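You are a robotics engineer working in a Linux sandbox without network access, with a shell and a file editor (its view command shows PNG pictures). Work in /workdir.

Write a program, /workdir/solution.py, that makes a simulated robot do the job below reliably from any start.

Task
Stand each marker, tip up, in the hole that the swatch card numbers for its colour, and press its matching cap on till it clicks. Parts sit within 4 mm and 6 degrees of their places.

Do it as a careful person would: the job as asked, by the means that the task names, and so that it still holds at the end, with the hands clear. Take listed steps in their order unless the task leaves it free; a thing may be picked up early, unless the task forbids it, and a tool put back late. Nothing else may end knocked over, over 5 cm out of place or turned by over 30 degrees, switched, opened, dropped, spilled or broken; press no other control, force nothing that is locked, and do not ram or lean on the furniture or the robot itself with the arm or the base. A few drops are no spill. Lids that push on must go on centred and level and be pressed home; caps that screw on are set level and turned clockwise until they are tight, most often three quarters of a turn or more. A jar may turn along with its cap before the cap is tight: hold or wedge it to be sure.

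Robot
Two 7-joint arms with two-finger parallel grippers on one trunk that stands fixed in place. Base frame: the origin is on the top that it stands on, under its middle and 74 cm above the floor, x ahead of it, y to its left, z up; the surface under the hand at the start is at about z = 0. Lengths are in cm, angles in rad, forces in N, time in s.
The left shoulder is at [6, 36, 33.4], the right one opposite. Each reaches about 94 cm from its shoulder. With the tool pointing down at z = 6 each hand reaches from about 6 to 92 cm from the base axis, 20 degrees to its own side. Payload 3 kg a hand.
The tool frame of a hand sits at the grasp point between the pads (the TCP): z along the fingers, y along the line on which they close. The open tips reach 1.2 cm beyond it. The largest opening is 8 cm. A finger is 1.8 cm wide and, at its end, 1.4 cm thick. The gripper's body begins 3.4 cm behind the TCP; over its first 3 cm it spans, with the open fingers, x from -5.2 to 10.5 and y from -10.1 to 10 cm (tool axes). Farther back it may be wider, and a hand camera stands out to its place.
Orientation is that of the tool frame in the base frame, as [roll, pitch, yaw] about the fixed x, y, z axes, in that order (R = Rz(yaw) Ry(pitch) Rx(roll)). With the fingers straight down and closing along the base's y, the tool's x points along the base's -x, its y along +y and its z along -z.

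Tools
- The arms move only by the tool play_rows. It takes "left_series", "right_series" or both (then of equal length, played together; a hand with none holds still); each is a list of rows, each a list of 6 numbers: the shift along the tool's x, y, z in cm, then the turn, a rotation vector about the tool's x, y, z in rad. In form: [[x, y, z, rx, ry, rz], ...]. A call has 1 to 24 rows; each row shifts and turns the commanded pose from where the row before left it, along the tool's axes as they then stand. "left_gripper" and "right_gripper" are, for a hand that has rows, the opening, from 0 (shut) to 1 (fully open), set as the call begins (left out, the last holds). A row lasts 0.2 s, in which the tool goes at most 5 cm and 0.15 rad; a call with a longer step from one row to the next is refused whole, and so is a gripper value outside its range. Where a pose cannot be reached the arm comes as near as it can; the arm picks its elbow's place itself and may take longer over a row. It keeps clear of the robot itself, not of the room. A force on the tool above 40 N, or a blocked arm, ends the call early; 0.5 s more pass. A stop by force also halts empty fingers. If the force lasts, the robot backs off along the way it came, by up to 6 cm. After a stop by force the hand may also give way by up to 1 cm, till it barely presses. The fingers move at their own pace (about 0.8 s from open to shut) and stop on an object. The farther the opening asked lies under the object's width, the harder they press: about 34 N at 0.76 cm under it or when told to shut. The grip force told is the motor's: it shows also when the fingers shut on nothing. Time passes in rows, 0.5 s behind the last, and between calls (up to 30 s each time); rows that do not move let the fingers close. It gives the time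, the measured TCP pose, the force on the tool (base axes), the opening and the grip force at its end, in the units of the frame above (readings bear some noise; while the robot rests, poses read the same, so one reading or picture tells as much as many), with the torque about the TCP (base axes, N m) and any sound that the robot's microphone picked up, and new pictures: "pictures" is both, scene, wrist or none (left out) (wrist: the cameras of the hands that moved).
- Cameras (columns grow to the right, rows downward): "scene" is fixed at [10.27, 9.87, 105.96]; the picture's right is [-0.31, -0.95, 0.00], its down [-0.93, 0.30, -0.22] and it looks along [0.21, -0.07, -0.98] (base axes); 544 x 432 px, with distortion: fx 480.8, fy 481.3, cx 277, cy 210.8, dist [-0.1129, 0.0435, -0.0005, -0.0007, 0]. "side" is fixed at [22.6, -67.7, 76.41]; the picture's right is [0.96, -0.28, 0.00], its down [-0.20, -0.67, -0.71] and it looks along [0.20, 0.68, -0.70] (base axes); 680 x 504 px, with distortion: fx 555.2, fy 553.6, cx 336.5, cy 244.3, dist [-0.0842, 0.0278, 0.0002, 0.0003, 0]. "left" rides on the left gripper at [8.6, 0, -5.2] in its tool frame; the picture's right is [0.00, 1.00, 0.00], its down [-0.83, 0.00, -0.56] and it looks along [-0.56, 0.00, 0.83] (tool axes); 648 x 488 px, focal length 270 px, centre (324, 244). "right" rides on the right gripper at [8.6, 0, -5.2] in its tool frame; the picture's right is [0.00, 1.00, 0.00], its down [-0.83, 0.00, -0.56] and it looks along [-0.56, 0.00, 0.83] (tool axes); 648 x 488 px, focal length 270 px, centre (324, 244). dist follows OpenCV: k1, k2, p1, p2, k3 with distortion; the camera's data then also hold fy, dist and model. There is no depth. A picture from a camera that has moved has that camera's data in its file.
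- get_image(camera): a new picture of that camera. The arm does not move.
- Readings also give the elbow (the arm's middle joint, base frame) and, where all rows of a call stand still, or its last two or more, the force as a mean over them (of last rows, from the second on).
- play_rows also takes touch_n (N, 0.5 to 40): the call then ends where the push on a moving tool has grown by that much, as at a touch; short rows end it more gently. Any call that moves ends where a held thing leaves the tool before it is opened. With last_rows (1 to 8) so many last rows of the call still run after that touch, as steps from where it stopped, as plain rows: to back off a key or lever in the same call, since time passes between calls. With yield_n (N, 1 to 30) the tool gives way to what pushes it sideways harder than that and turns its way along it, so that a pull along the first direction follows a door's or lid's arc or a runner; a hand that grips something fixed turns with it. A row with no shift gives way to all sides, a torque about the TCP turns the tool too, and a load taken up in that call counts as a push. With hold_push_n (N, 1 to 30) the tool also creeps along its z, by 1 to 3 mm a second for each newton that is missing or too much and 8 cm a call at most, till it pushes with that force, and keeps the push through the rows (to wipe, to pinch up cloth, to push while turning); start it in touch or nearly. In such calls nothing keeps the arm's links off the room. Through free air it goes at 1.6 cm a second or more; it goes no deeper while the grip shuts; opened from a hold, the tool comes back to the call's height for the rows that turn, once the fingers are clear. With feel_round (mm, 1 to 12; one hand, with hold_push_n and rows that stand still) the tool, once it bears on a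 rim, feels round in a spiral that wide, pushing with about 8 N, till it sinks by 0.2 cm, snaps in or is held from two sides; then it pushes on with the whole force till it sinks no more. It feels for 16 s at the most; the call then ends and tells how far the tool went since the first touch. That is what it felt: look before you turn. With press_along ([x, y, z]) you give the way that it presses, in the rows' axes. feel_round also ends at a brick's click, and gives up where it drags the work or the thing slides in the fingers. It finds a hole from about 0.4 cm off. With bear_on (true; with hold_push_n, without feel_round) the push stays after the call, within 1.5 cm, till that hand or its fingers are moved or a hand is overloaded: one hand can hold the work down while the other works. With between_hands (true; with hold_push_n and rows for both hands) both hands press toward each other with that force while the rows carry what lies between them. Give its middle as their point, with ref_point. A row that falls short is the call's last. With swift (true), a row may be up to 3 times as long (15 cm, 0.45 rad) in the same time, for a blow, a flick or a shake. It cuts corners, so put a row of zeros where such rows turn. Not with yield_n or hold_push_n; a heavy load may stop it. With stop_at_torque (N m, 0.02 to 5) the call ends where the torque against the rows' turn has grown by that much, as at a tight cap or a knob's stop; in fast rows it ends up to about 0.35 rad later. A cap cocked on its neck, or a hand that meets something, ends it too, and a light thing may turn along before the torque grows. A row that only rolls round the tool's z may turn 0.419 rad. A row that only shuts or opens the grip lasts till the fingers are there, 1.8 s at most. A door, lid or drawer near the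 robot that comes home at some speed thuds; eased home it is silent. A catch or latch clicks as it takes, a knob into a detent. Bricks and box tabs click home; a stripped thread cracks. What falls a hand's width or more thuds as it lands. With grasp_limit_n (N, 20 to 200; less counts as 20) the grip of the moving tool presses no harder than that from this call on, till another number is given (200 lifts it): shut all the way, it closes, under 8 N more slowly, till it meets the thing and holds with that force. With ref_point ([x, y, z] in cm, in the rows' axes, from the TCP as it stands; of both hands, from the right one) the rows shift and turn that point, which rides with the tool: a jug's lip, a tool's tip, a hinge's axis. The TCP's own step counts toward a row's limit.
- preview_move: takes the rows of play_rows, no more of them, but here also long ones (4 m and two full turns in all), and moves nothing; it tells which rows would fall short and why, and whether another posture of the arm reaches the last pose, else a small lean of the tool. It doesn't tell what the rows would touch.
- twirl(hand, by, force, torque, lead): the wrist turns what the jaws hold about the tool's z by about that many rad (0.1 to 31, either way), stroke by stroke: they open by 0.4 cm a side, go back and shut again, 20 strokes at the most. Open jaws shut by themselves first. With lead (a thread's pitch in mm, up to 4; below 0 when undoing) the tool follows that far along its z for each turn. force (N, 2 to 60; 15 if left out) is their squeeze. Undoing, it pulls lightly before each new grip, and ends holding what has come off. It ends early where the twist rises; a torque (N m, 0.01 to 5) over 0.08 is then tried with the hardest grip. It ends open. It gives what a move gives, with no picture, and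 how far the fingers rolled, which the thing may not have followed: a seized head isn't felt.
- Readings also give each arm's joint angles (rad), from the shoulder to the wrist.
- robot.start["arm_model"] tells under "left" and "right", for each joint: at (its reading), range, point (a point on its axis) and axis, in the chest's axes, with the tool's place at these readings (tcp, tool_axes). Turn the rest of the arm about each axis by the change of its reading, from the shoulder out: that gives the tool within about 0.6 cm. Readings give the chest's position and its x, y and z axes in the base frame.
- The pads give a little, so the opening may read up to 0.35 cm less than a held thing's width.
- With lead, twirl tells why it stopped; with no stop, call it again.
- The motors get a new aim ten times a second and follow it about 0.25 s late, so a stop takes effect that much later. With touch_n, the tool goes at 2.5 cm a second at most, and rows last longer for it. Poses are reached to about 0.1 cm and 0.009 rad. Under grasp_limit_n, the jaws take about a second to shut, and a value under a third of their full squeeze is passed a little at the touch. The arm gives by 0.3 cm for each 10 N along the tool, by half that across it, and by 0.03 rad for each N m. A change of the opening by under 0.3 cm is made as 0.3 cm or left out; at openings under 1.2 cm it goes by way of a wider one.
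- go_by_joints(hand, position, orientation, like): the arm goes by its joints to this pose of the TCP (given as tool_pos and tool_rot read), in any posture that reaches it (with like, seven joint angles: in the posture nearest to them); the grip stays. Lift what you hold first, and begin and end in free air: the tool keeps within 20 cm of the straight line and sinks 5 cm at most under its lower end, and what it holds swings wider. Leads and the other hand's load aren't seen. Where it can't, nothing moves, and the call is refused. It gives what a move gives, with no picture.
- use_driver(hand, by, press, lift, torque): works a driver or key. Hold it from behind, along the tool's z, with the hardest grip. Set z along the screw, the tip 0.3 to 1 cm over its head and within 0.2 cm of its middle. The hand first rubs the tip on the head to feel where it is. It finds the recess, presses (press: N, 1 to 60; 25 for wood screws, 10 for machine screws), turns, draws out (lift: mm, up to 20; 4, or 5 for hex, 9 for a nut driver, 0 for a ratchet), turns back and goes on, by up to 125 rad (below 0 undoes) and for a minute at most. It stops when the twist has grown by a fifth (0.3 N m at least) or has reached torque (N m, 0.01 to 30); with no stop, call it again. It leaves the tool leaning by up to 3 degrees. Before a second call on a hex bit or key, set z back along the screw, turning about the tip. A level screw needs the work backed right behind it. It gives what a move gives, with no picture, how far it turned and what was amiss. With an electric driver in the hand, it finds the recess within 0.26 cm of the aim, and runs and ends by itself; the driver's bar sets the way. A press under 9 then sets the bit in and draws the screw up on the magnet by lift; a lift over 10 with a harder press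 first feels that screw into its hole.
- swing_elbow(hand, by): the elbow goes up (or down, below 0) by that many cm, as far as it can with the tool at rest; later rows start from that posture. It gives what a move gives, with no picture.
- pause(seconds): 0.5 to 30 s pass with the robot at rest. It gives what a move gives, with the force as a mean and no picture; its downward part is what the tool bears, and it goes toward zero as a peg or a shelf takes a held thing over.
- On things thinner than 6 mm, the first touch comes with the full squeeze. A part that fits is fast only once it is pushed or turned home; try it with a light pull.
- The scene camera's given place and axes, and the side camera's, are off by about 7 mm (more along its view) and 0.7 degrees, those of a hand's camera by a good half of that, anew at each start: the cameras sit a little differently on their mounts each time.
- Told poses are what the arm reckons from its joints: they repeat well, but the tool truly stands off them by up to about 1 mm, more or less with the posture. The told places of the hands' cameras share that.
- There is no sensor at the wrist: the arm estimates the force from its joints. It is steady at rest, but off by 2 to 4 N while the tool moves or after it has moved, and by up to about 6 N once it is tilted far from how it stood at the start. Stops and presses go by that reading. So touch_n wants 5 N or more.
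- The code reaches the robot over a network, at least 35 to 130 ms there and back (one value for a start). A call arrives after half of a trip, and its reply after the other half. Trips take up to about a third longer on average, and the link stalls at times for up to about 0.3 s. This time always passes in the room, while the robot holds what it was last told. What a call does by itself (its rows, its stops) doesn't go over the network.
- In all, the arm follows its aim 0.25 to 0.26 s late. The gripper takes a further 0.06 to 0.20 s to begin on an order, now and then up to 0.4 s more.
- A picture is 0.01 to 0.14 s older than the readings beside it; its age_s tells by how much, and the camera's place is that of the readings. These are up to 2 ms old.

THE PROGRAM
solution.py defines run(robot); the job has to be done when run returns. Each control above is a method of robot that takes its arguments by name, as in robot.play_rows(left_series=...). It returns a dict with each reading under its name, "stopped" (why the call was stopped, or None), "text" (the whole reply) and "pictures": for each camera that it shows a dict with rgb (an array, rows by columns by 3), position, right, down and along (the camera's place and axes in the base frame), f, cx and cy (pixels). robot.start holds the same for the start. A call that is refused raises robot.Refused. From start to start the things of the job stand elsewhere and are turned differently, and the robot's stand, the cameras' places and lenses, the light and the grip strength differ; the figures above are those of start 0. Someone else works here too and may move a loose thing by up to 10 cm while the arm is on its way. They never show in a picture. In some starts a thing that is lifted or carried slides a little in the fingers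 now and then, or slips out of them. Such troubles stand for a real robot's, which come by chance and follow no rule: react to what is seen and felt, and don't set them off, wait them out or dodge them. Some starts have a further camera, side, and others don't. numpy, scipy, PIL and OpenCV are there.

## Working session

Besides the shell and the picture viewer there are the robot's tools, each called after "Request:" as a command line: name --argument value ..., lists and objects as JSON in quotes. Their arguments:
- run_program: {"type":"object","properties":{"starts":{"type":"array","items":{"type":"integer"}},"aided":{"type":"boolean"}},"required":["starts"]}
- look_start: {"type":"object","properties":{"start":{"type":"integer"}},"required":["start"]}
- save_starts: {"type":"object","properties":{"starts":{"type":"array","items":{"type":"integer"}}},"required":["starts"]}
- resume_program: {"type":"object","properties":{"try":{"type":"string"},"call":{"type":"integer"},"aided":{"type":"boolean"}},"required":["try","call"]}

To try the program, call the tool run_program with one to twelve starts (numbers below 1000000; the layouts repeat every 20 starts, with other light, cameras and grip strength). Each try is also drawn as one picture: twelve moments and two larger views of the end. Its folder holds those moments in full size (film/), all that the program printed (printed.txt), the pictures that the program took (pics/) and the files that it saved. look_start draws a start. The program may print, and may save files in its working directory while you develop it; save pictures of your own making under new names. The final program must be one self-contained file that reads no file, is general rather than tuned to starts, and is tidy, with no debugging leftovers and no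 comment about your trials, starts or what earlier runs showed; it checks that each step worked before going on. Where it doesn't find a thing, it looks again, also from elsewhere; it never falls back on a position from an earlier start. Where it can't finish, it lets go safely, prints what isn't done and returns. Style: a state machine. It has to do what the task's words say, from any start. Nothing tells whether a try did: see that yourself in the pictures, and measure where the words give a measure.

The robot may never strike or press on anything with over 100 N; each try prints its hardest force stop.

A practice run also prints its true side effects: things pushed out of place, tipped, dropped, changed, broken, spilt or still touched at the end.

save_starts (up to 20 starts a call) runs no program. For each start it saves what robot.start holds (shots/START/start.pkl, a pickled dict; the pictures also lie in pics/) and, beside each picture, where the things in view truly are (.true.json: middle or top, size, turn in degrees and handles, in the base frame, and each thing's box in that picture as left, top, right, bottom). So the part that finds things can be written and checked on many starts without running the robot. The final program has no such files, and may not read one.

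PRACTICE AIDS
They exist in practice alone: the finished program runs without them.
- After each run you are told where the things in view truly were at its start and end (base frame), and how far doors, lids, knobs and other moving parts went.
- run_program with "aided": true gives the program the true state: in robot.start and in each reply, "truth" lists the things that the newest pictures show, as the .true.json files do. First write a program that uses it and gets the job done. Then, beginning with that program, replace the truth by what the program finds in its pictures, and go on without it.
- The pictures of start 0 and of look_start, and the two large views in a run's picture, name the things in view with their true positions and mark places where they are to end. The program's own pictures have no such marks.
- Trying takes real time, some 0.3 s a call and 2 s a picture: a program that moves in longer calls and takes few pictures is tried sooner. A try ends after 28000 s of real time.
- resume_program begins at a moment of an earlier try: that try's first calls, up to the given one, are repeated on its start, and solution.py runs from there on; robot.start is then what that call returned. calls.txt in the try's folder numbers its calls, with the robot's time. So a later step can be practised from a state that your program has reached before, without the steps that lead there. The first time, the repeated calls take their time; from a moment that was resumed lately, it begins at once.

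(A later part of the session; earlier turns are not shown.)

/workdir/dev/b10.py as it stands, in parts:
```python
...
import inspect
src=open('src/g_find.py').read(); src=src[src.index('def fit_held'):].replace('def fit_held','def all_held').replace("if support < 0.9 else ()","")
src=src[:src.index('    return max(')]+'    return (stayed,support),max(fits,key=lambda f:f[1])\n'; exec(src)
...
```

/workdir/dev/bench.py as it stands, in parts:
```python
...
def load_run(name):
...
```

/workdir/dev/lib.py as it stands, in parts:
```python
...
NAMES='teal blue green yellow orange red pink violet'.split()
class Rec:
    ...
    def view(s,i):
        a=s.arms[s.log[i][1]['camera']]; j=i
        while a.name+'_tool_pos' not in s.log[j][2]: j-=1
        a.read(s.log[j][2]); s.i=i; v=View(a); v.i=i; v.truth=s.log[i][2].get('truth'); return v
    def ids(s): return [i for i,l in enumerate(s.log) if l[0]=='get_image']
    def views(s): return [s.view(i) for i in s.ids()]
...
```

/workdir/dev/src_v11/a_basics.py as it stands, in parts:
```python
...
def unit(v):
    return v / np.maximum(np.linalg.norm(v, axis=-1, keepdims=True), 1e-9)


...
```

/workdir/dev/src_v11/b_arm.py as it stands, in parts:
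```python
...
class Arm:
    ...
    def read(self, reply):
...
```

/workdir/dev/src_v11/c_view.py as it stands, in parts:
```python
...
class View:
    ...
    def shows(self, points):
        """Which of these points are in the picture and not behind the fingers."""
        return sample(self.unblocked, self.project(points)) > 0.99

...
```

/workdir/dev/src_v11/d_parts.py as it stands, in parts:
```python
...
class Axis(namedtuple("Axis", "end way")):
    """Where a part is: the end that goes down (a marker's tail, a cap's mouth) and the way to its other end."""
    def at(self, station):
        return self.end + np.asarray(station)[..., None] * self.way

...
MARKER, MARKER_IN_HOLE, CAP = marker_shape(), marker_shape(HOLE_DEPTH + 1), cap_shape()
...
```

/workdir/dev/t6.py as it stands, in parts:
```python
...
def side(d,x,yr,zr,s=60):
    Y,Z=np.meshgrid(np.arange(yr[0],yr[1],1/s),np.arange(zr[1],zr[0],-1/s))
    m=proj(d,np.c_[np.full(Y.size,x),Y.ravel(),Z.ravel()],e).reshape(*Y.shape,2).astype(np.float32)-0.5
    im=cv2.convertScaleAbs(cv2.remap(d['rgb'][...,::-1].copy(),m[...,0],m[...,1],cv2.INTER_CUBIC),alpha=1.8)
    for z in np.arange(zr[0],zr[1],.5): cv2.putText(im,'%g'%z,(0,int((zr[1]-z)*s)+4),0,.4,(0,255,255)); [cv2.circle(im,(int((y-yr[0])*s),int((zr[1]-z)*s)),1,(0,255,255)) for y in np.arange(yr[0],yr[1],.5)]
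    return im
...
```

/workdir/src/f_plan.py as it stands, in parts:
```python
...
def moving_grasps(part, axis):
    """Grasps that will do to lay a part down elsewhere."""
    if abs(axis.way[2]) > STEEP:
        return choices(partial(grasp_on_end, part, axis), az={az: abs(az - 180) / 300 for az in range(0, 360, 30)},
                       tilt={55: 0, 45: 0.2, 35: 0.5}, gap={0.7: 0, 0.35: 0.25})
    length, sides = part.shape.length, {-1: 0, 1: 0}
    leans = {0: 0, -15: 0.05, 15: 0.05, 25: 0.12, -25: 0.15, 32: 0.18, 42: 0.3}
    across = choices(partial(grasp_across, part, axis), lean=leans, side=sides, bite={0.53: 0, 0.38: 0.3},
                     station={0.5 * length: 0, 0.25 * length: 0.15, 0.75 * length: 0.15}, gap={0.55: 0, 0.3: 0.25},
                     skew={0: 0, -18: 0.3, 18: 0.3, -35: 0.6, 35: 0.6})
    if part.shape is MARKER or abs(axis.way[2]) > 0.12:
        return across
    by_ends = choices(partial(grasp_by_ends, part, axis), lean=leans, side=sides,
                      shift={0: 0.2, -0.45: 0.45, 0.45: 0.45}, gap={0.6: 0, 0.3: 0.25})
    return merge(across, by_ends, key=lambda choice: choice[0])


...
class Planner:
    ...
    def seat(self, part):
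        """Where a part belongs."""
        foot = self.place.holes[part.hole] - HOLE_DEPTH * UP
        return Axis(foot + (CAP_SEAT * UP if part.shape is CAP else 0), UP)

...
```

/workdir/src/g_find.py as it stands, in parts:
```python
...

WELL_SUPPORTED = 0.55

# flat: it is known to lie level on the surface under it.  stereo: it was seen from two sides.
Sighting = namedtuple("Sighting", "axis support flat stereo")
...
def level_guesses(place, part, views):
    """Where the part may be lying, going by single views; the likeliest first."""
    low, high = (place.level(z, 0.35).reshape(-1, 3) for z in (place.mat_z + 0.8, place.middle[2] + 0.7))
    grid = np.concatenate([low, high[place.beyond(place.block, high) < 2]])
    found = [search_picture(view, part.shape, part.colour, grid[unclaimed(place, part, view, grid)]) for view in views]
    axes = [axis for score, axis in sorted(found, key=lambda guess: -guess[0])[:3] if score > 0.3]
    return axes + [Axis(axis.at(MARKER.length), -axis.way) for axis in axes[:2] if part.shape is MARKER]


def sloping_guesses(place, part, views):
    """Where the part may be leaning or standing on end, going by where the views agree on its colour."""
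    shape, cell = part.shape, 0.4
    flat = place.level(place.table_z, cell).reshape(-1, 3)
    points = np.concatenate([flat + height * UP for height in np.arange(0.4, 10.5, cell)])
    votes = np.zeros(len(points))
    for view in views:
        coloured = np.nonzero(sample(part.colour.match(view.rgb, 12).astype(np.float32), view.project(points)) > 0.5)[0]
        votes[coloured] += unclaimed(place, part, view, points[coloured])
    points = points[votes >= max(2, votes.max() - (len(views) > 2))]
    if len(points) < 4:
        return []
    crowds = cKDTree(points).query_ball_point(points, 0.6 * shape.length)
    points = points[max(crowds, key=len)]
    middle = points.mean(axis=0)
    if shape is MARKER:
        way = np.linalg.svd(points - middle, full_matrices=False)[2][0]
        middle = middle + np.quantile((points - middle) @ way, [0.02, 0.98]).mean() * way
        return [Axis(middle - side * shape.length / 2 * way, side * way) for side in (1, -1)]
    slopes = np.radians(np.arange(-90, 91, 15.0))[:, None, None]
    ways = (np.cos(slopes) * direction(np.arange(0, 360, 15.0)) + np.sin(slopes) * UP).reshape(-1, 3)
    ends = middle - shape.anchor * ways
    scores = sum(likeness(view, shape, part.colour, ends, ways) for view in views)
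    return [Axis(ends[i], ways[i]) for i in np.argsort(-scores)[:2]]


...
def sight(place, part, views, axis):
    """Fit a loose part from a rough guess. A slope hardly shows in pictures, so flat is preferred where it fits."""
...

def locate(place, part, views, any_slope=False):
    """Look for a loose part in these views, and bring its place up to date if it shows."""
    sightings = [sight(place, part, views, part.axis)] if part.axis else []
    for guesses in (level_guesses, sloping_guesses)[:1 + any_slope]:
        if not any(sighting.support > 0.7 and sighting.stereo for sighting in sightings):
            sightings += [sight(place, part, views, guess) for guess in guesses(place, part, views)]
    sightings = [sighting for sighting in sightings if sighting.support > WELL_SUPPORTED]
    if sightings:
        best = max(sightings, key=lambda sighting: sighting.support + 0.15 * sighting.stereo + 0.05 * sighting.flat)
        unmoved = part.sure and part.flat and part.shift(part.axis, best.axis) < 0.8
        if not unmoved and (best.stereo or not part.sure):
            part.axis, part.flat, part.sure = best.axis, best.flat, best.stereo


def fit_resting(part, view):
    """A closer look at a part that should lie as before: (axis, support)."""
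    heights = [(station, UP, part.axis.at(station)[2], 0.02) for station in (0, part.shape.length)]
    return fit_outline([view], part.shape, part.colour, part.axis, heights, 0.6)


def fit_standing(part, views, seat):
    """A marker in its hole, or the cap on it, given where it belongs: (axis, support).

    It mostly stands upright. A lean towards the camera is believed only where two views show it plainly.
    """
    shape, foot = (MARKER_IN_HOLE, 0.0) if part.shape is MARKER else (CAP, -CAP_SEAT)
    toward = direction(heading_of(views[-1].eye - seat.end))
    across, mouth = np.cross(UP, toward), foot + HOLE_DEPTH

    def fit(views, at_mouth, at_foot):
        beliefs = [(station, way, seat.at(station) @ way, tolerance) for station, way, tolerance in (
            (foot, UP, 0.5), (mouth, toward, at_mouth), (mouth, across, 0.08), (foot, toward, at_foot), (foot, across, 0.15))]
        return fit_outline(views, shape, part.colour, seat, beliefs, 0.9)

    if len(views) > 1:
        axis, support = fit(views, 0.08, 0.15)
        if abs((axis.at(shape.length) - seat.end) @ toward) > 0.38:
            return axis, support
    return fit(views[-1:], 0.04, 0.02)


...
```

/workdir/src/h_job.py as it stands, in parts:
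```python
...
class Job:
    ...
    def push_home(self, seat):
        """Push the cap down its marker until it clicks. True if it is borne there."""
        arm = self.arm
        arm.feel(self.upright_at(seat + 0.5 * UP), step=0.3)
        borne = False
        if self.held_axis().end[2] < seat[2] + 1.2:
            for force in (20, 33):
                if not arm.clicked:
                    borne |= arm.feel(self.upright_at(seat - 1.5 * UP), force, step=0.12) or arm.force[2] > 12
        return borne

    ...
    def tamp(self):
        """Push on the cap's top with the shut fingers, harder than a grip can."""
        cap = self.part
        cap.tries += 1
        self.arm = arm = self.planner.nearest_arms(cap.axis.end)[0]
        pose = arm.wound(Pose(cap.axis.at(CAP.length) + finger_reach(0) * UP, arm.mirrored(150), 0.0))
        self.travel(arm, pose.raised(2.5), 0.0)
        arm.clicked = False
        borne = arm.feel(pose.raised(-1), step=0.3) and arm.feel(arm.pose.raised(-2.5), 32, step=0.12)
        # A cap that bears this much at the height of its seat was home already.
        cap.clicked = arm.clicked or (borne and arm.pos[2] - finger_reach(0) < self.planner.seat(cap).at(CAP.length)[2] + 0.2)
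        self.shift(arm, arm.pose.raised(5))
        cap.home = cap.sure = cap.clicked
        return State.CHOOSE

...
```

```bash
cd /workdir; export OMP_NUM_THREADS=1; python3 - <<'E'
def sub(f,a,b):
    s=open(f).read(); assert s.count(a)==1,(f,a,s.count(a)); open(f,'w').write(s.replace(a,b))
g='src/g_find.py'; h='src/h_job.py'; p='src/f_plan.py'
sub(g,'''    axes = [axis for score, axis in sorted(found, key=lambda guess: -guess[0])[:3] if score > 0.3]
    return axes + [Axis(axis.at(MARKER.length), -axis.way) for axis in axes[:2] if part.shape is MARKER]
''','''    return [axis for score, axis in sorted(found, key=lambda guess: -guess[0])[:3] if score > 0.3]
''')
sub(g,"        return [Axis(middle - side * shape.length / 2 * way, side * way) for side in (1, -1)]","        return [Axis(middle - shape.length / 2 * way, way)]")
s=open(g).read(); a=s.index("def locate("); b=s.index("def fit_resting(")
s=s[:a]+'''def merit(sighting):
    return sighting.support + 0.15 * sighting.stereo + 0.05 * sighting.flat


def sight_either_way(place, part, views, axis):
    """A marker fits fairly well the wrong way round, a little shifted, so both ways are tried."""
    sightings = [sight(place, part, views, axis)]
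    for shift in (0, -1.4, 1.4) if part.shape is MARKER and sightings[0].support > 0.25 else ():
        first = sightings[0].axis
        sightings.append(sight(place, part, views, Axis(first.at(MARKER.length + shift), -first.way)))
    return max(sightings, key=merit)


def locate(place, part, views, any_slope=False):
    """Look for a loose part in these views, and bring its place up to date if it shows."""
    sightings = [sight_either_way(place, part, views, part.axis)] if part.axis else []
    for guesses in (level_guesses, sloping_guesses)[:1 + any_slope]:
        if not any(sighting.support > 0.7 and sighting.stereo for sighting in sightings):
            sightings += [sight_either_way(place, part, views, guess) for guess in guesses(place, part, views)]
    best = max((sighting for sighting in sightings if sighting.support > WELL_SUPPORTED), key=merit, default=None)
    if best is None or (part.sure and part.flat and part.shift(part.axis, best.axis) < 0.8):
        return
    if best.stereo or not part.sure:
        part.axis, part.flat, part.sure = best.axis, best.flat, best.stereo


'''+s[b:]
open(g,'w').write(s)
sub(g,'''    It mostly stands upright. A lean towards the camera is believed only where two views show it plainly.
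''','''    It stands upright or leans against the hole's side. A lean towards the camera shows only in two views.
''')
sub(g,'''        if abs((axis.at(shape.length) - seat.end) @ toward) > 0.38:
            return axis, support
''','''        ahead, aside = (axis.at(shape.length) - seat.end) @ np.array([toward, across]).T
        if abs(ahead) > 0.38:
            ahead = np.sign(ahead) * np.sqrt(max(FULL_LEAN ** 2 - aside ** 2, 0.15))
            return Axis(axis.end, unit(seat.at(shape.length) + ahead * toward + aside * across - axis.end)), support
''')
sub(g,"WELL_SUPPORTED = 0.55\n","WELL_SUPPORTED = 0.55\nFULL_LEAN = 1.05            # how far the tip of a marker is off when it leans in its hole\n")
sub(h,"borne |= arm.feel","borne = arm.feel")
sub(p,"station={0.5 * length: 0, 0.25 * length: 0.15, 0.75 * length: 0.15}","station={0.5 * length: 0, 0.27 * length: 0.15, 0.7 * length: 0.15}")
E
cat > dev/q7.py <<'E'
exec(open('/workdir/dev/bench.py').read())
for name in sys.argv[1:]:
    r=load_run(name); n0=int(open(r.d+'/trace.txt').read().split()[0]); V=[r.view(i) for i in r.ids() if i<=n0][-13:]; W=r.place; row=[]; t0=time.time()
    cards=[v for v in V if v.tool_rot[2,0]<-0.3 and v.tool_rot[0,0]<-.5]; V=[v for v in V if v not in cards]+cards
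    for n,t in zip(NAMES,r.start['truth']):
        p=r.parts['m'+n]; locate(W,p,V); c=np.array(t['centre'])
        e=p.axis and p.shift(p.axis,Axis(c-[7.15,0,0],np.array([1.,0,0])))
        if e is None or e>0.35 or not p.flat: row.append('%s %s sure %s flat %s'%(n,e and round(e,2),p.sure,p.flat))
    print(name[4:],len(V),'%.0fs'%(time.time()-t0),' | '.join(row),flush=True)
E
python3 dev/q7.py 012_start2 011_start{21,27,29,32,37,38} 012_start{4,6} > dev/o3.txt & python3 dev/q7.py 011_start{31,34,35,56,48,43} 012_start{9,18,25}; wait; cat dev/o3.txt
```

```text
start31 13 36s 
start34 13 41s 
start35 13 42s 
start56 13 43s 
start48 13 41s 
start43 13 36s 
start9 13 43s 
start18 13 47s 
start25 13 44s 
start2 13 39s 
start21 13 42s 
start27 13 43s 
start29 13 37s 
start32 13 43s 
start37 13 32s 
start38 13 46s 
start4 13 48s 
start6 13 47s 
```

```bash
cd /workdir && wc -l src/*.py && cat dev/build.sh && cat src/a_basics.py src/b_arm.py
```

```text
   79 src/a_basics.py
  197 src/b_arm.py
  218 src/c_view.py
  212 src/d_parts.py
  239 src/e_scene.py
  401 src/f_plan.py
  181 src/g_find.py
  459 src/h_job.py
 1986 total
#!/bin/bash
cd /workdir; cat src/[a-z]_*.py > solution.py
if [ "$1" = dev ]; then cat dev/rec.py dev/trace.py >> solution.py; fi
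python3 -c "import ast;ast.parse(open('solution.py').read())" && wc -l solution.py
"""Stand eight markers in the holes that the swatch card gives their colours, and cap them.

Lengths are in cm, forces in N, and headings and tilts in degrees.
"""
from collections import namedtuple
from contextlib import suppress
from enum import Enum, auto
from functools import cache, partial
from heapq import heappop, heappush, merge
from itertools import chain, islice, product

import cv2
import numpy as np
from scipy.optimize import least_squares, linear_sum_assignment
from scipy.spatial import cKDTree
from scipy.spatial.transform import Rotation

UP = np.array([0.0, 0.0, 1.0])


# ---------------------------------------------------------------- geometry

def unit(v):
    return v / np.maximum(np.linalg.norm(v, axis=-1, keepdims=True), 1e-9)


def direction(heading):
    """The level unit vector(s) with this heading."""
    a = np.radians(heading)
    return np.stack([np.cos(a), np.sin(a), np.zeros_like(a)], axis=-1)


def heading_of(v):
    return float(np.degrees(np.arctan2(v[1], v[0])))


def turn_about(axis, angle):
    x, y, z = axis
    cross = np.array([[0, -z, y], [z, 0, -x], [-y, x, 0]])
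    return np.eye(3) + np.sin(angle) * cross + (1 - np.cos(angle)) * cross @ cross


def turn_between(a, b):
    """The rotation vector, in the axes of a, that turns frame a into frame b."""
    return Rotation.from_matrix(a.T @ b).as_rotvec()


def tool_frame(az, tilt):
    """Tool axes with the fingers closing level: the camera's side heads to az and is raised by tilt."""
    a, t = np.radians(az), np.radians(tilt)
    ca, sa, ct, st = np.cos(a), np.sin(a), np.cos(t), np.sin(t)
    return np.array([[ca * ct, sa, ca * st], [sa * ct, -ca, sa * st], [st, 0.0, -ct]])


class Pose(namedtuple("Pose", "pos az tilt")):
    """A pose of the TCP."""

    @property
    def rot(self):
        return tool_frame(self.az, self.tilt)

    def shifted(self, by):
        return self._replace(pos=self.pos + by)

    def raised(self, by):
        return self.shifted(by * UP)

    def at_height(self, z):
        return self.raised(z - self.pos[2])

    def towards(self, other, share):
        return Pose(*(a + (b - a) * share for a, b in zip(self, other)))

    def line_to(self, other, step, turn):
        """Poses on the way to other, at most step cm and turn rad apart."""
        angle = np.radians(np.hypot(other.az - self.az, other.tilt - self.tilt))
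        n = int(np.ceil(max(np.linalg.norm(other.pos - self.pos) / step, angle / turn, 1)))
        return [self.towards(other, (i + 1) / n) for i in range(n)]


# ---------------------------------------------------------------- arms

LENS = np.array([8.6, 0.0, -5.2])          # the hand camera's place in the tool frame
LENS_AIM = np.array([-0.56, 0.0, 0.83])    # and the way it looks
FULL_OPENING = 8.0
ROWS_PER_CALL = 24


def camera_pose(eye, az, tilt):
    """The tool pose that puts the hand camera at eye."""
    return Pose(np.asarray(eye, float) - tool_frame(az, tilt) @ LENS, az, tilt)


def viewing_pose(target, az, tilt, distance, ahead=0.0):
    """The tool pose that shows target from this distance, ahead degrees clear of the picture's middle."""
    return camera_pose(target - distance * tool_frame(az, tilt + ahead) @ LENS_AIM, az, tilt)


class Arm:
    """One arm: its kinematics, its last readings and the pose it was last told."""

    def __init__(self, robot, name):
        self.robot, self.name = robot, name
        self.side = 1 if name == "left" else -1
        model = robot.start["arm_model"][name]
        chest = np.array(robot.start["chest position"])
        self.joint_zero = np.array(model["at"])
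        self.joint_range = np.array(model["range"])
        self.joint_points = np.array(model["point"]) + chest
        self.joint_axes = unit(np.array(model["axis"]))
        self.zero_pos = np.array(model["tcp"]) + chest
        self.zero_rot = Rotation.from_matrix(np.array(model["tool_axes"]).T).as_matrix()
        self.mount = np.zeros(6)           # correction of the camera's told place: shift and turn
        self.gains = np.ones(3)            # its white balance
        self.elbow_limit = self.side * self.joint_points[0, 1] + 5    # how far out to its side the elbow may go
        self.clicked = False
        self.read(robot.start)
        self.next_opening = None           # set as the next rows begin
        self.aim_pos, self.aim_rot = self.pos, self.rot
        self.pose = Pose(self.pos, 180.0, 0.0)
        self.adopt_reading()
        rest = self.joints * [0, 1, 0, 1, 0, 1, 0]
        self.postures = [(Pose(self.forward(rest)[0], 180.0, 0.0), rest)]

    def read(self, reply):
        self.pos = np.array(reply[self.name + "_tool_pos"], float)
        self.rot = Rotation.from_euler("xyz", reply[self.name + "_tool_rot"]).as_matrix()
        self.joints = np.array(reply[self.name + "_joint angles"], float)
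        self.force = np.array(reply[self.name + "_contact_force"], float)
        self.width = reply[self.name + "_width"]
        self.stopped = reply.get("stopped")
        heard = str(reply.get("heard") or "")
        self.clicked = self.clicked or "snap" in heard or "click" in heard

    def adopt_reading(self):
        """Take the measured pose for the commanded one."""
        self.aim_pos, self.aim_rot = self.pos, self.rot
        az = heading_of(self.rot[:, 1]) + 90
        az += 360 * round((self.pose.az - az) / 360)
        self.pose = Pose(self.pos, az, np.degrees(np.arctan2(self.rot[2, 0], -self.rot[2, 2])))

    def wound(self, pose):
        """The pose with its heading counted the way round that the wrist turns to it."""
        middle = 180 - 80 * self.side
        return pose._replace(az=middle + (pose.az - middle + 180) % 360 - 180)

    def mirrored(self, az):
        """For a heading of the left hand, the one that mirrors it on this side."""
        return 180 + self.side * (az - 180)

    def forward(self, joints):
        """TCP position and axes, and each joint's point and axis."""
        rot, shift, points, axes = np.eye(3), np.zeros(3), [], []
        for point, axis, angle in zip(self.joint_points, self.joint_axes, joints - self.joint_zero):
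            points.append(rot @ point + shift)
            axes.append(rot @ axis)
            turn = turn_about(axis, angle)
            shift = shift + rot @ (point - turn @ point)
            rot = rot @ turn
        return rot @ self.zero_pos + shift, rot @ self.zero_rot, np.array(points), np.array(axes)

    def leeway(self, joints):
        return np.minimum(joints - self.joint_range[:, 0], self.joint_range[:, 1] - joints)

    def solve(self, joints, pose, upright):
        """The least change of the joints that reaches a nearby pose, or None near their limits."""
        want = pose.rot
        for _ in range(7):
            pos, rot, points, axes = self.forward(joints)
            error = np.r_[(pose.pos - pos) / 100, 0.5 * np.cross(rot.T, want.T).sum(axis=0)]
            if np.abs(error).max() < 2e-3:
                inside = self.side * points[3, 1] < self.elbow_limit
                return joints if self.leeway(joints).min() > 0.06 and joints[3] > 0.8 and inside else None
            jacobian = np.vstack([np.cross(axes, pos - points).T / 100, axes.T])
            jacobian[:, 2] *= not upright
            change = jacobian.T @ np.linalg.solve(jacobian @ jacobian.T + 1e-5 * np.eye(6), error)
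            if np.abs(change).max() > 0.9:
                return None
            joints = joints + change
        return None

    def track(self, joints, poses, upright):
        """The joints at each of these poses in turn, as far as they can be reached."""
        reached = []
        for pose in poses:
            joints = self.solve(joints, pose, upright)
            if joints is None:
                break
            reached.append(joints)
        return reached

    def posture(self, pose):
        """The joints that reach pose with the elbow upright, or None. It works from the nearest known pose."""
        def distance(known):
            return np.abs(known[0].pos - pose.pos).sum() + (abs(known[0].az - pose.az) + abs(known[0].tilt - pose.tilt)) / 3

        for known in (min(self.postures, key=distance), self.postures[0]):
            poses = known[0].line_to(pose, 8, 0.3)
            reached = self.track(known[1], poses, True)
            if len(reached) == len(poses):
                if distance(known) > 25:
                    self.postures.append((pose, reached[-1]))
                return reached[-1]
        return None

    def straighten(self):
        """Bring the elbow back upright, with the tool in free air."""
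        joints, pose = self.posture(self.pose), self.pose
        if joints is None or np.abs(joints - self.joints).max() < 0.1:
            return
        try:
            self.read(self.robot.go_by_joints(
                hand=self.name, position=pose.pos.tolist(), like=joints.tolist(),
                orientation=Rotation.from_matrix(pose.rot).as_euler("xyz").tolist()))
        except self.robot.Refused:
            return
        self.adopt_reading()

    def fly(self, goal):
        """Go straight to goal through free air, keeping the elbow from drifting. True if it got there."""
        def rows_ahead():
            reached = self.track(self.joints, poses[:ROWS_PER_CALL], False)
            return next((i for i, joints in enumerate(reached) if abs(joints[2]) > 0.6), len(reached))

        poses = self.pose.line_to(goal, 4.0, 0.125) + [goal]
        while poses:
            if rows_ahead() < min(3, len(poses)):
                self.straighten()
            count = max(rows_ahead(), 3)
            if not self.play(poses[:count]):
                return False
            poses = poses[count:]
        return True

    def play(self, poses, **options):
        """Play one row for each pose. True if they all ran."""
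        if self.next_opening is not None:
            options[self.name + "_gripper"] = float(min(self.next_opening / FULL_OPENING, 1))
            self.next_opening = None
        for first in range(0, len(poses), ROWS_PER_CALL):
            rows = []
            for self.pose in poses[first:first + ROWS_PER_CALL]:
                rot = self.pose.rot
                shift = self.aim_rot.T @ (self.pose.pos - self.aim_pos)
                rows.append([*shift.tolist(), *turn_between(self.aim_rot, rot).tolist()])
                self.aim_pos, self.aim_rot = self.pose.pos, rot
            self.read(self.robot.play_rows(**{self.name + "_series": rows}, **options))
            lag, twist = self.pos - self.aim_pos, turn_between(self.aim_rot, self.rot)
            if self.stopped or np.linalg.norm(lag) > 1.5 or np.linalg.norm(twist) > 0.08:
                self.adopt_reading()
                return False
            if np.linalg.norm(self.force) < 6:
                # The commanded pose is never told: in free air the readings keep its reckoning true.
                self.aim_pos = self.aim_pos + 0.3 * lag
                self.aim_rot = self.aim_rot @ Rotation.from_rotvec(0.3 * twist).as_matrix()
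        return True

    def move(self, *corners, step=4.0, turn=0.125, **options):
        """Go through these poses in straight lines, resting for a row at each corner."""
        poses, at = [], self.pose
        for corner in corners:
            poses += at.line_to(corner, step, turn) + [corner]
            at = corner
        return self.play(poses, **options)

    def feel(self, pose, force=6.0, step=0.5):
        """Go slowly to pose. True if something was touched on the way."""
        return not self.play(self.pose.line_to(pose, step, 0.05), touch_n=force)

    def set_fingers(self, opening):
        self.next_opening = opening
        self.play([self.pose] * 3)

    def picture(self):
        return self.robot.get_image(camera=self.name)["pictures"][self.name]
```

```bash
cd /workdir && cat src/f_plan.py
```

```text
# ---------------------------------------------------------------- planning

# Half of the hand as boxes in the tool frame: body, plug, camera, its stalk, wrist and its bulge.
HAND_BOXES = [((-2.15, 0, -10.5), (2.15, 10.5, -3.25)), ((-5.4, 0, -8.3), (-2, 2.1, -4.2)),
              ((7.0, 0, -8.6), (11.1, 1.6, -4.6)), ((2, 0, -10.2), (8.2, 0.8, -6.8)),
              ((-4.8, 0, -28), (4.8, 4.8, -10.8)), ((-3.4, 0, -16.7), (3.4, 10, -11.3))]
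FOREARM_RADIUS, FOREARM_BULGE = 5.5, 7.5
PLENTY = 3.0                # clearance beyond which more is no better
COMFORTABLE = 0.55
TIGHTEST = 0.12
HOVER = 6.5                 # above a grasp, for the last look
JOINT_LEEWAY = np.array([0.2, 0.2, 0.2, 0.08, 0.3, 0.2, 0.3])
WRIST_BEND = 0.15           # rad; with less, two of the wrist's axes line up
RELEASE_GAP = 0.45          # between each finger and a part that has been let go
CAP_SEAT = 10.75            # the station on a marker that its cap's mouth comes down to
NOSE = 12.95                # and the one below its felt that the mouth may catch on
STEEP = 0.8                 # the sine of the slope from which a part counts as standing on end
REACH_ACROSS = 22.0         # how far an arm works beyond the middle of the block
CLEAR_OF_TRUNK = 27.0       # how far ahead a raised hand stays
# Headings and tilts of the hand for looking at something.
FROM_ABOVE = ((145, 8), (215, 8), (180, 32), (180, -8), (90, 15), (270, 15), (120, -8), (240, -8), (180, 52))
FROM_BEYOND = ((35, -15), (-35, -15), (10, -10), (-60, -15), (60, -15))

# grip: where the part will be in the tool frame.  width: what the shut fingers should read.
Grasp = namedtuple("Grasp", "arm pose opening grip width")


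class Part:
    """A marker or a cap, and what is known of it."""

    def __init__(self, shape, colour, hole, marker=None):
        self.shape, self.colour, self.hole, self.marker = shape, colour, hole, marker
        self.axis = None
        self.sure = False       # its place is known well enough to reach for it
        self.flat = False       # known to lie level
        self.home = False       # standing in its hole, or pressed on its marker
        self.clicked = False
        self.judged = None      # the axis for which can_wait was worked out
        self.can_wait = True
        self.tries = 0
        self.failures = []      # (grasp, distance): grasps like it within that distance are not tried again

    def failed_with(self, grasp):
        return any(grasp.arm is old.arm and np.linalg.norm(grasp.pose.pos - old.pose.pos) < distance
                   and abs(grasp.pose.az - old.pose.az) < 8 and abs(grasp.pose.tilt - old.pose.tilt) < 10
                   for old, distance in self.failures)

    def shift(self, axis, other):
        """How far its ends would move at most from one axis to another."""
        ends = np.array([0, self.shape.length])
        return np.linalg.norm(axis.at(ends) - other.at(ends), axis=1).max()

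    def points(self, axis=None):
        """Points on its surface."""
        axis = axis or self.axis
        stations = np.linspace(0, self.shape.length, int(self.shape.length / 0.45) + 1)
        ring = direction(np.arange(0, 360, 45.0))[:, :2] @ np.linalg.svd(axis.way[None])[2][1:]
        radii = np.interp(stations, *self.shape.profile.T)
        return (axis.at(stations)[:, None] + radii[:, None, None] * ring).reshape(-1, 3)


def box_gap(local, boxes):
    """The least distance from points in the tool frame to boxes that stand for both of its halves."""
    x, y, z = local[:, 0], np.abs(local[:, 1]), local[:, 2]
    least = PLENTY ** 2
    for low, high in boxes:
        near = np.nonzero((z > low[2] - PLENTY) & (z < high[2] + PLENTY) & (y < high[1] + PLENTY))[0]
        squares = sum(np.maximum(np.maximum(a - v[near], v[near] - b), 0) ** 2 for v, a, b in zip((x, y, z), low, high))
        least = squares.min(initial=least)
    return float(np.sqrt(least))


@cache
def hand_model(opening):
    """The fingers as boxes, with the space between their tips, and all corners of the hand."""
    (low, high), *roots = finger_boxes(opening)
    fingers = [((low[0], 0, low[2]), high), *roots]
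    half = np.concatenate([box_corners(*box) for box in fingers + HAND_BOXES])
    return fingers, np.concatenate([half, half * [1, -1, 1]])


def line_gap(points, start, end):
    span = end - start
    shares = np.clip((points - start) @ span / (span @ span), 0, 1)
    return np.linalg.norm(points - start - shares[:, None] * span, axis=1).min()


def finger_reach(lean):
    """How far the fingertips reach below the TCP when they lean by this much."""
    return 1.2 * np.cos(np.radians(lean)) + 0.9 * abs(np.sin(np.radians(lean)))


def grasp_across(part, axis, station, lean, bite, gap, skew=0.0, side=-1):
    """Fingers on either side of a lying part, bite cm below its axis; the camera is towards its end on this side."""
    toward = side * axis.way
    above = axis.at(station) + (finger_reach(lean) - bite) * unit(UP - axis.way[2] * axis.way)
    pose = Pose(above, heading_of(toward), lean + np.degrees(np.arcsin(toward[2])))
    width = 2 * part.shape.radius
    opening = 1.4 / np.cos(np.radians(skew)) + 2 * abs(np.tan(np.radians(skew))) + 2 * gap
    return Grasp(None, pose._replace(az=pose.az + skew), opening, axis.in_frame(pose.pos, pose.rot), width)


def grasp_by_ends(part, axis, lean, shift, gap, side):
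    """Fingers on the two ends of a lying cap, shift cm off its axis."""
    az = heading_of(axis.way) + 90 * side
    pose = Pose(axis.at(CAP.length / 2) + (finger_reach(lean) - 0.55) * UP + shift * direction(az), az, lean)
    return Grasp(None, pose, CAP.length + 2 * gap, axis.in_frame(pose.pos, pose.rot), CAP.length)


def grasp_on_end(part, axis, az, tilt, gap):
    """Fingers on either side of a part that stands on end, a third of the way down."""
    pose = Pose(axis.at(part.shape.length * (0.5 + np.sign(axis.way[2]) / 6)), az, tilt)
    return Grasp(None, pose, 1.4 + 2 * gap, axis.in_frame(pose.pos, pose.rot), 2 * part.shape.radius)


def choices(make, **options):
    """(cost, thing) for each mix of the options, cheapest first. An option maps its values to their costs."""
    mixes = sorted(product(*(option.items() for option in options.values())), key=lambda mix: sum(c for _, c in mix))
    for mix in mixes:
        yield sum(cost for _, cost in mix), make(**{name: value for name, (value, _) in zip(options, mix)})


def working_grasps(part, axis):
    """Grasps from which the hand can swing the part upright, with the camera looking at its lower end."""
    if part.shape is MARKER:
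        return choices(partial(grasp_across, part, axis), lean={40: 0, 45: 0.1, 33: 0.15, 26: 0.4},
                       station={8.4: 0, 9.4: 0.15, 10.3: 0.2, 10.7: 0.3, 7.4: 0.4},
                       bite={0.9: 0, 0.7: 0.1, 0.48: 0.3}, gap={0.7: 0, 0.4: 0.25})
    return choices(partial(grasp_across, part, axis), lean={38: 0, 32: 0.08, 45: 0.12, 25: 0.3},
                   station={3.3: 0, 3.7: 0.05, 2.8: 0.15}, bite={0.55: 0, 0.42: 0.25}, gap={0.55: 0, 0.3: 0.25},
                   skew={0: 0, -10: 0.35, 10: 0.35})


def moving_grasps(part, axis):
    """Grasps that will do to lay a part down elsewhere."""
    if abs(axis.way[2]) > STEEP:
        return choices(partial(grasp_on_end, part, axis), az={az: abs(az - 180) / 300 for az in range(0, 360, 30)},
                       tilt={55: 0, 45: 0.2, 35: 0.5}, gap={0.7: 0, 0.35: 0.25})
    length, sides = part.shape.length, {-1: 0, 1: 0}
    leans = {0: 0, -15: 0.05, 15: 0.05, 25: 0.12, -25: 0.15, 32: 0.18, 42: 0.3}
    across = choices(partial(grasp_across, part, axis), lean=leans, side=sides, bite={0.53: 0, 0.38: 0.3},
                     station={0.5 * length: 0, 0.27 * length: 0.15, 0.7 * length: 0.15}, gap={0.55: 0, 0.3: 0.25},
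                     skew={0: 0, -18: 0.3, 18: 0.3, -35: 0.6, 35: 0.6})
    if part.shape is MARKER or abs(axis.way[2]) > 0.12:
        return across
    by_ends = choices(partial(grasp_by_ends, part, axis), lean=leans, side=sides,
                      shift={0: 0.2, -0.45: 0.45, 0.45: 0.45}, gap={0.6: 0, 0.3: 0.25})
    return merge(across, by_ends, key=lambda choice: choice[0])


def cheapest(candidates, room, accept, least=TIGHTEST):
    """What accept makes of the best candidate that it takes; tight room counts as a cost."""
    waiting = []
    for count, (cost, thing) in enumerate(chain(candidates, [(np.inf, None)])):
        while waiting and waiting[0][0] <= cost:
            result = accept(heappop(waiting)[2])
            if result is not None:
                return result
        gap = room(thing) if thing is not None else 0.0
        if gap >= least:
            heappush(waiting, (cost + 2.5 * max(COMFORTABLE - gap, 0), count, thing))
    return None


def upright_pose(grip, end, az):
    """The pose that holds a part upright with its lower end there."""
    tilt = np.degrees(np.arctan2(grip.way[0], -grip.way[2]))
    return Pose(end - tool_frame(az, tilt) @ grip.end, az, tilt)


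def lying_pose(grip, axis, length):
    """The pose that lays a held part along this level axis, as nearly as the hand may lean."""
    middle, by_ends = grip.at(length / 2), abs(grip.way[1]) > 0.7
    slope = -middle[0] / middle[2] if by_ends else grip.way[2] / grip.way[0]
    tilt = np.clip(np.degrees(np.arctan(slope)), -25, 30 if by_ends else 48)
    way = tool_frame(0, tilt) @ grip.way
    az = heading_of(axis.way) - heading_of(way)
    return Pose(axis.end - tool_frame(az, tilt) @ grip.end, az, tilt).raised(max(-way[2], 0) * length)


def laid_level(part, axis, z):
    """Where a part comes to lie, at this height, if it is let go at axis."""
    way, half = direction(heading_of(axis.way)), part.shape.length / 2
    return Axis(axis.at(half) * [1, 1, 0] + z * UP - half * way, way)


class Planner:
    """Finds grasps, places and ways that keep clear of the work place and the parts."""

    def __init__(self, place, arms, parts):
        self.place, self.arms, self.parts = place, arms, parts
        self.rests = []         # where markers lay when they were taken
        for arm in arms:
            arm.elbow_limit = max(arm.elbow_limit, (arm.side * place.mat[:, 1]).max() + ROOM_BESIDE_MAT - 9)

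    def seat(self, part):
        """Where a part belongs."""
        foot = self.place.holes[part.hole] - HOLE_DEPTH * UP
        return Axis(foot + (CAP_SEAT * UP if part.shape is CAP else 0), UP)

    def seated(self, part, axis):
        """Whether this is where the part belongs."""
        return axis is not None and part.shift(axis, self.seat(part)) < 1.5

    def turn(self, part):
        """When a part is due: the near row's markers, their caps, the far row's markers, their caps."""
        far = (self.place.holes[part.hole] - self.place.middle) @ self.place.axes[0] > 0
        return 2 * int(far) + (part.shape is CAP)

    def obstacles(self, *without, turn=0):
        """Points on everything but these parts, as it is now or will be by a later turn."""
        clouds = [self.place.points]
        for part in self.parts:
            axis = self.seat(part) if self.turn(part) < turn and not part.home else part.axis
            if axis is not None and part not in without:
                clouds.append(part.points(axis))
        return np.concatenate(clouds)

    def room(self, pose, opening, cloud, held=None):
        """The least clearance of the hand, and of what it holds (the ends of its axis, in the tool frame)."""
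        rot = pose.rot
        fingers, corners = hand_model(round(opening, 1))
        corners = pose.pos + corners @ rot.T
        height = (corners[:, 2] - self.place.floor(corners)).min()
        if height < 0.1 or self.place.walls(corners).min() < 0:
            return 0.0
        local = (cloud - pose.pos) @ rot
        local = local[(np.abs(local[:, 1]) < 14) & (np.abs(local[:, 0] - 3) < 12)] if held is None else local
        gap = min(box_gap(local, fingers + HAND_BOXES), height + 0.45)
        return gap if held is None else min(gap, line_gap(local, *held) - 0.7)

    def reach(self, arm, pose, cloud):
        """The pose as this arm takes it, or None where it can't or its wrist has no room."""
        pose = arm.wound(pose)
        joints = arm.posture(pose) if arm.side * (self.place.middle[1] - pose.pos[1]) < REACH_ACROSS else None
        if joints is None or (arm.leeway(joints) < JOINT_LEEWAY).any() or joints[5] < WRIST_BEND:
            return None
        return pose if self.forearm_room(arm, joints, cloud) > 1.5 else None

    def forearm_room(self, arm, joints, cloud):
        """The clearance of the forearm, which bulges to one side at the wrist."""
        points, axes = arm.forward(joints)[2:]
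        elbow, wrist, flange = points[3], points[5], points[6]
        bulge = wrist - arm.side * FOREARM_BULGE * axes[5]
        gaps = [line_gap(cloud, *line) for line in ((elbow, wrist), (elbow, bulge), (bulge, wrist), (wrist, flange))]
        return min(*gaps, self.place.walls(np.array([wrist, flange, bulge])).min()) - FOREARM_RADIUS

    def nearest_arms(self, point):
        return sorted(self.arms, key=lambda arm: arm.side * (self.place.middle[1] - point[1]))

    def find_grasp(self, part, axis, candidates, cloud, usable, least=TIGHTEST):
        """The best of these grasps that an arm can reach and for which usable(grasp) holds."""
        own = part.points(axis)
        cloud = cloud[np.linalg.norm(cloud - axis.end, axis=1) < 42]
        reachable, heights = {}, (0, HOVER, 16) if least > TIGHTEST else (0, HOVER)

        def room(grasp):
            gap = self.room(grasp.pose, grasp.opening, cloud)
            return gap and min(gap, box_gap((own - grasp.pose.pos) @ grasp.pose.rot, HAND_BOXES))

        def accept(grasp):
            for arm in self.nearest_arms(axis.end):
                key = arm, round(grasp.pose.az), round(grasp.pose.tilt)
                if key not in reachable:
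                    reachable[key] = all(self.reach(arm, grasp.pose.raised(z), cloud) for z in heights)
                taken = grasp._replace(arm=arm, pose=arm.wound(grasp.pose))
                if reachable[key] and not part.failed_with(taken) and usable(taken):
                    return taken
            return None

        return cheapest(candidates, room, accept, least)

    def seating(self, part, arm, grip, cloud):
        """The pose in which this arm holds the part where it belongs, or None."""
        end, opening = self.seat(part).end, 2 * (part.shape.radius + RELEASE_GAP)
        turns = {0: 0, -15: 0.1, 15: 0.1, -30: 0.2, 30: 0.2, -50: 0.4, 50: 0.4, -90: 0.8, 90: 0.8, 180: 1.0}
        return cheapest(choices(lambda az: upright_pose(grip, end, az), az=turns),
                        lambda pose: self.room(pose, opening, cloud),
                        lambda pose: self.reach(arm, pose.raised(7), cloud) and self.reach(arm, pose, cloud), 0.25)

    def working_grasp(self, part, axis=None, turn=0, least=TIGHTEST):
        """A grasp from which the part can go straight to where it belongs, or None."""
        axis = axis or part.axis
        at_seat = self.obstacles(part, part.marker, turn=turn)
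        at_seat = at_seat[np.linalg.norm(at_seat - self.place.middle, axis=1) < 36]
        seatable = {}

        def usable(grasp):
            key = grasp.arm, *np.round(grasp.grip.end, 1)
            if key not in seatable:
                seatable[key] = self.seating(part, grasp.arm, grasp.grip, at_seat) is not None
            return seatable[key]

        return self.find_grasp(part, axis, working_grasps(part, axis), self.obstacles(part, turn=turn), usable, least)

    def moving_grasp(self, part, turn=0, least=TIGHTEST):
        """A grasp with which the part can be laid down in a better place, or None."""
        spots = {}

        def usable(grasp):
            key = grasp.arm, *np.round(grasp.grip.way, 1)
            if key not in spots and len(spots) < 16:
                spots[key] = next(self.lay_bys(part, grasp.arm, grasp.grip, grasp.width, turn), None)
            return spots.get(key) is not None

        return self.find_grasp(part, part.axis, moving_grasps(part, part.axis), self.obstacles(part, turn=turn), usable, least)

    def can_wait(self, cap):
        """Whether there will still be room to take this cap when its turn comes."""
        turn = self.turn(cap)
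        if cap.judged is None or np.linalg.norm(cap.judged.end - cap.axis.end) > 0.4:
            cap.judged = cap.axis
            cap.can_wait = bool(cap.flat and self.working_grasp(cap, turn=turn, least=0.4) or self.moving_grasp(cap, turn, 0.45))
        return cap.can_wait

    def free_spots(self, part, cloud):
        """Axes along which the part could lie, the handiest first: on the mat, or for a marker also on the rails."""
        place, shape = self.place, part.shape
        things = cKDTree(cloud[place.beyond(place.mat, cloud) < -0.3, :2])
        grid = place.level(place.mat_z + shape.radius, 1.2).reshape(-1, 3)
        off = (grid - place.middle) @ place.axes.T
        spots = []
        for heading, cost in {0: 0, 45: 1, -45: 1, 90: 1.5, -90: 1.5}.items():
            way = direction(heading)
            line = grid[:, None] + np.linspace(-0.5, 0.5, 7)[:, None] * shape.length * way
            on_mat = np.nonzero(place.beyond(place.mat, line).max(axis=1) < -1)[0]
            space = things.query(line[on_mat, :, :2])[0].min(axis=1) - shape.radius
            costs = cost + np.abs(off[on_mat, 0] - 12) / 5 + np.abs(grid[on_mat, 1] - part.axis.end[1]) / 30
            spots += [(c + max(3 - s, 0), Axis(ends[0], way)) for c, s, ends in zip(costs, space, line[on_mat]) if s > 1.3]
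        for axis in self.rests if shape is MARKER else ():
            above = cloud[cloud[:, 2] > axis.end[2] - 0.3]
            if line_gap(above, *axis.at(np.array([0, shape.length]))) > 2.5 and part.shift(part.axis, axis) > 2:
                spots += [(2 + abs(along), Axis(axis.at(along), axis.way)) for along in (0, -1.2, 1.2)]
        return [axis for _, axis in sorted(spots, key=lambda spot: spot[0])]

    def lay_bys(self, part, arm, grip, width, turn=0):
        """(pose, axis) that lay the held part on a free spot where it is easy to take, the best first."""
        now, due = self.obstacles(part, turn=turn), self.obstacles(part, turn=self.turn(part))
        tried = []
        for axis in self.free_spots(part, now):
            if any(part.shift(axis, other) < 3.5 for other in tried):
                continue
            pose, usual = lying_pose(grip, axis, part.shape.length), next(working_grasps(part, axis))[1]
            if (self.room(usual.pose.raised(0.8), usual.opening, due) < 0.7
                    or self.room(pose, width + 0.15 + 2 * RELEASE_GAP, now) < 0.4):
                continue
            tried.append(axis)
            if all(self.reach(arm, pose.raised(z), now) for z in (0, 12)):
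                if self.working_grasp(part, axis, self.turn(part), 0.45 if part.shape is CAP else 0.35):
                    yield arm.wound(pose), axis
            if len(tried) > 40:
                return

    def viewpoints(self, target, distance, angles):
        """(arm, pose) for views of target from these sides."""
        cloud = self.obstacles()
        for az, tilt in angles:
            for arm, farther in product(self.nearest_arms(target), (0, 8)):
                pose = viewing_pose(target, az, tilt, distance + farther, 8)
                pose = pose.shifted([max(CLEAR_OF_TRUNK - pose.pos[0], 0), 0, 0])
                pose = self.room(pose, FULL_OPENING, cloud) > 2 and self.reach(arm, pose, cloud)
                if pose:
                    yield arm, pose
                    break

    def route(self, arm, goal, cloud, held, opening):
        """Corners of a way up, across and down to goal, with the way across as low as is safe; or None.

        The arm cannot rise straight close to its shoulder, nor high at full stretch, so the way may also slant.
        """
        start, outwards = arm.pose, self.place.axes[0]
        joints = arm.posture(start)

        def steps(corners):
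            return [pose for a, b in zip(corners, corners[1:]) for pose in a.line_to(b, 2.5, 0.15)]

        def clear(corners, least):
            return all(self.room(pose, opening, cloud, held) > least for pose in steps(corners))

        for slants, detour, dip in product(((0, 0), (10, 0), (0, 10), (10, 10)), (None, 13, 19), (0, 16)):
            attempts = 0
            for z in max(start.pos[2], goal.pos[2]) + np.arange(-dip, 0 if dip else 32, 4):
                first, last = (pose.at_height(max(z, pose.pos[2])).shifted(slant * outwards)
                               for pose, slant in zip((start, goal), slants))
                across = [first, last]
                if detour:
                    via = first.towards(last, 0.5)
                    short = max((self.place.middle - via.pos) @ outwards + detour, 0)
                    across.insert(1, via.shifted(short * outwards)._replace(tilt=0.0))
                slanted = [leg for leg, slant in zip(([start, first], [last, goal]), slants) if slant]
                if clear(across, 2.0) and all(clear(leg, 0.8) for leg in slanted):
                    poses = steps([start, *across, goal])
                    postures = arm.track(arm.joints if joints is None else joints, poses, True)
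                    if len(postures) == len(poses) and all(self.forearm_room(arm, p, cloud) > 0.7 for p in postures[2:]):
                        return across
                    attempts += 1
                    if attempts == 3:
                        break
        return None
```

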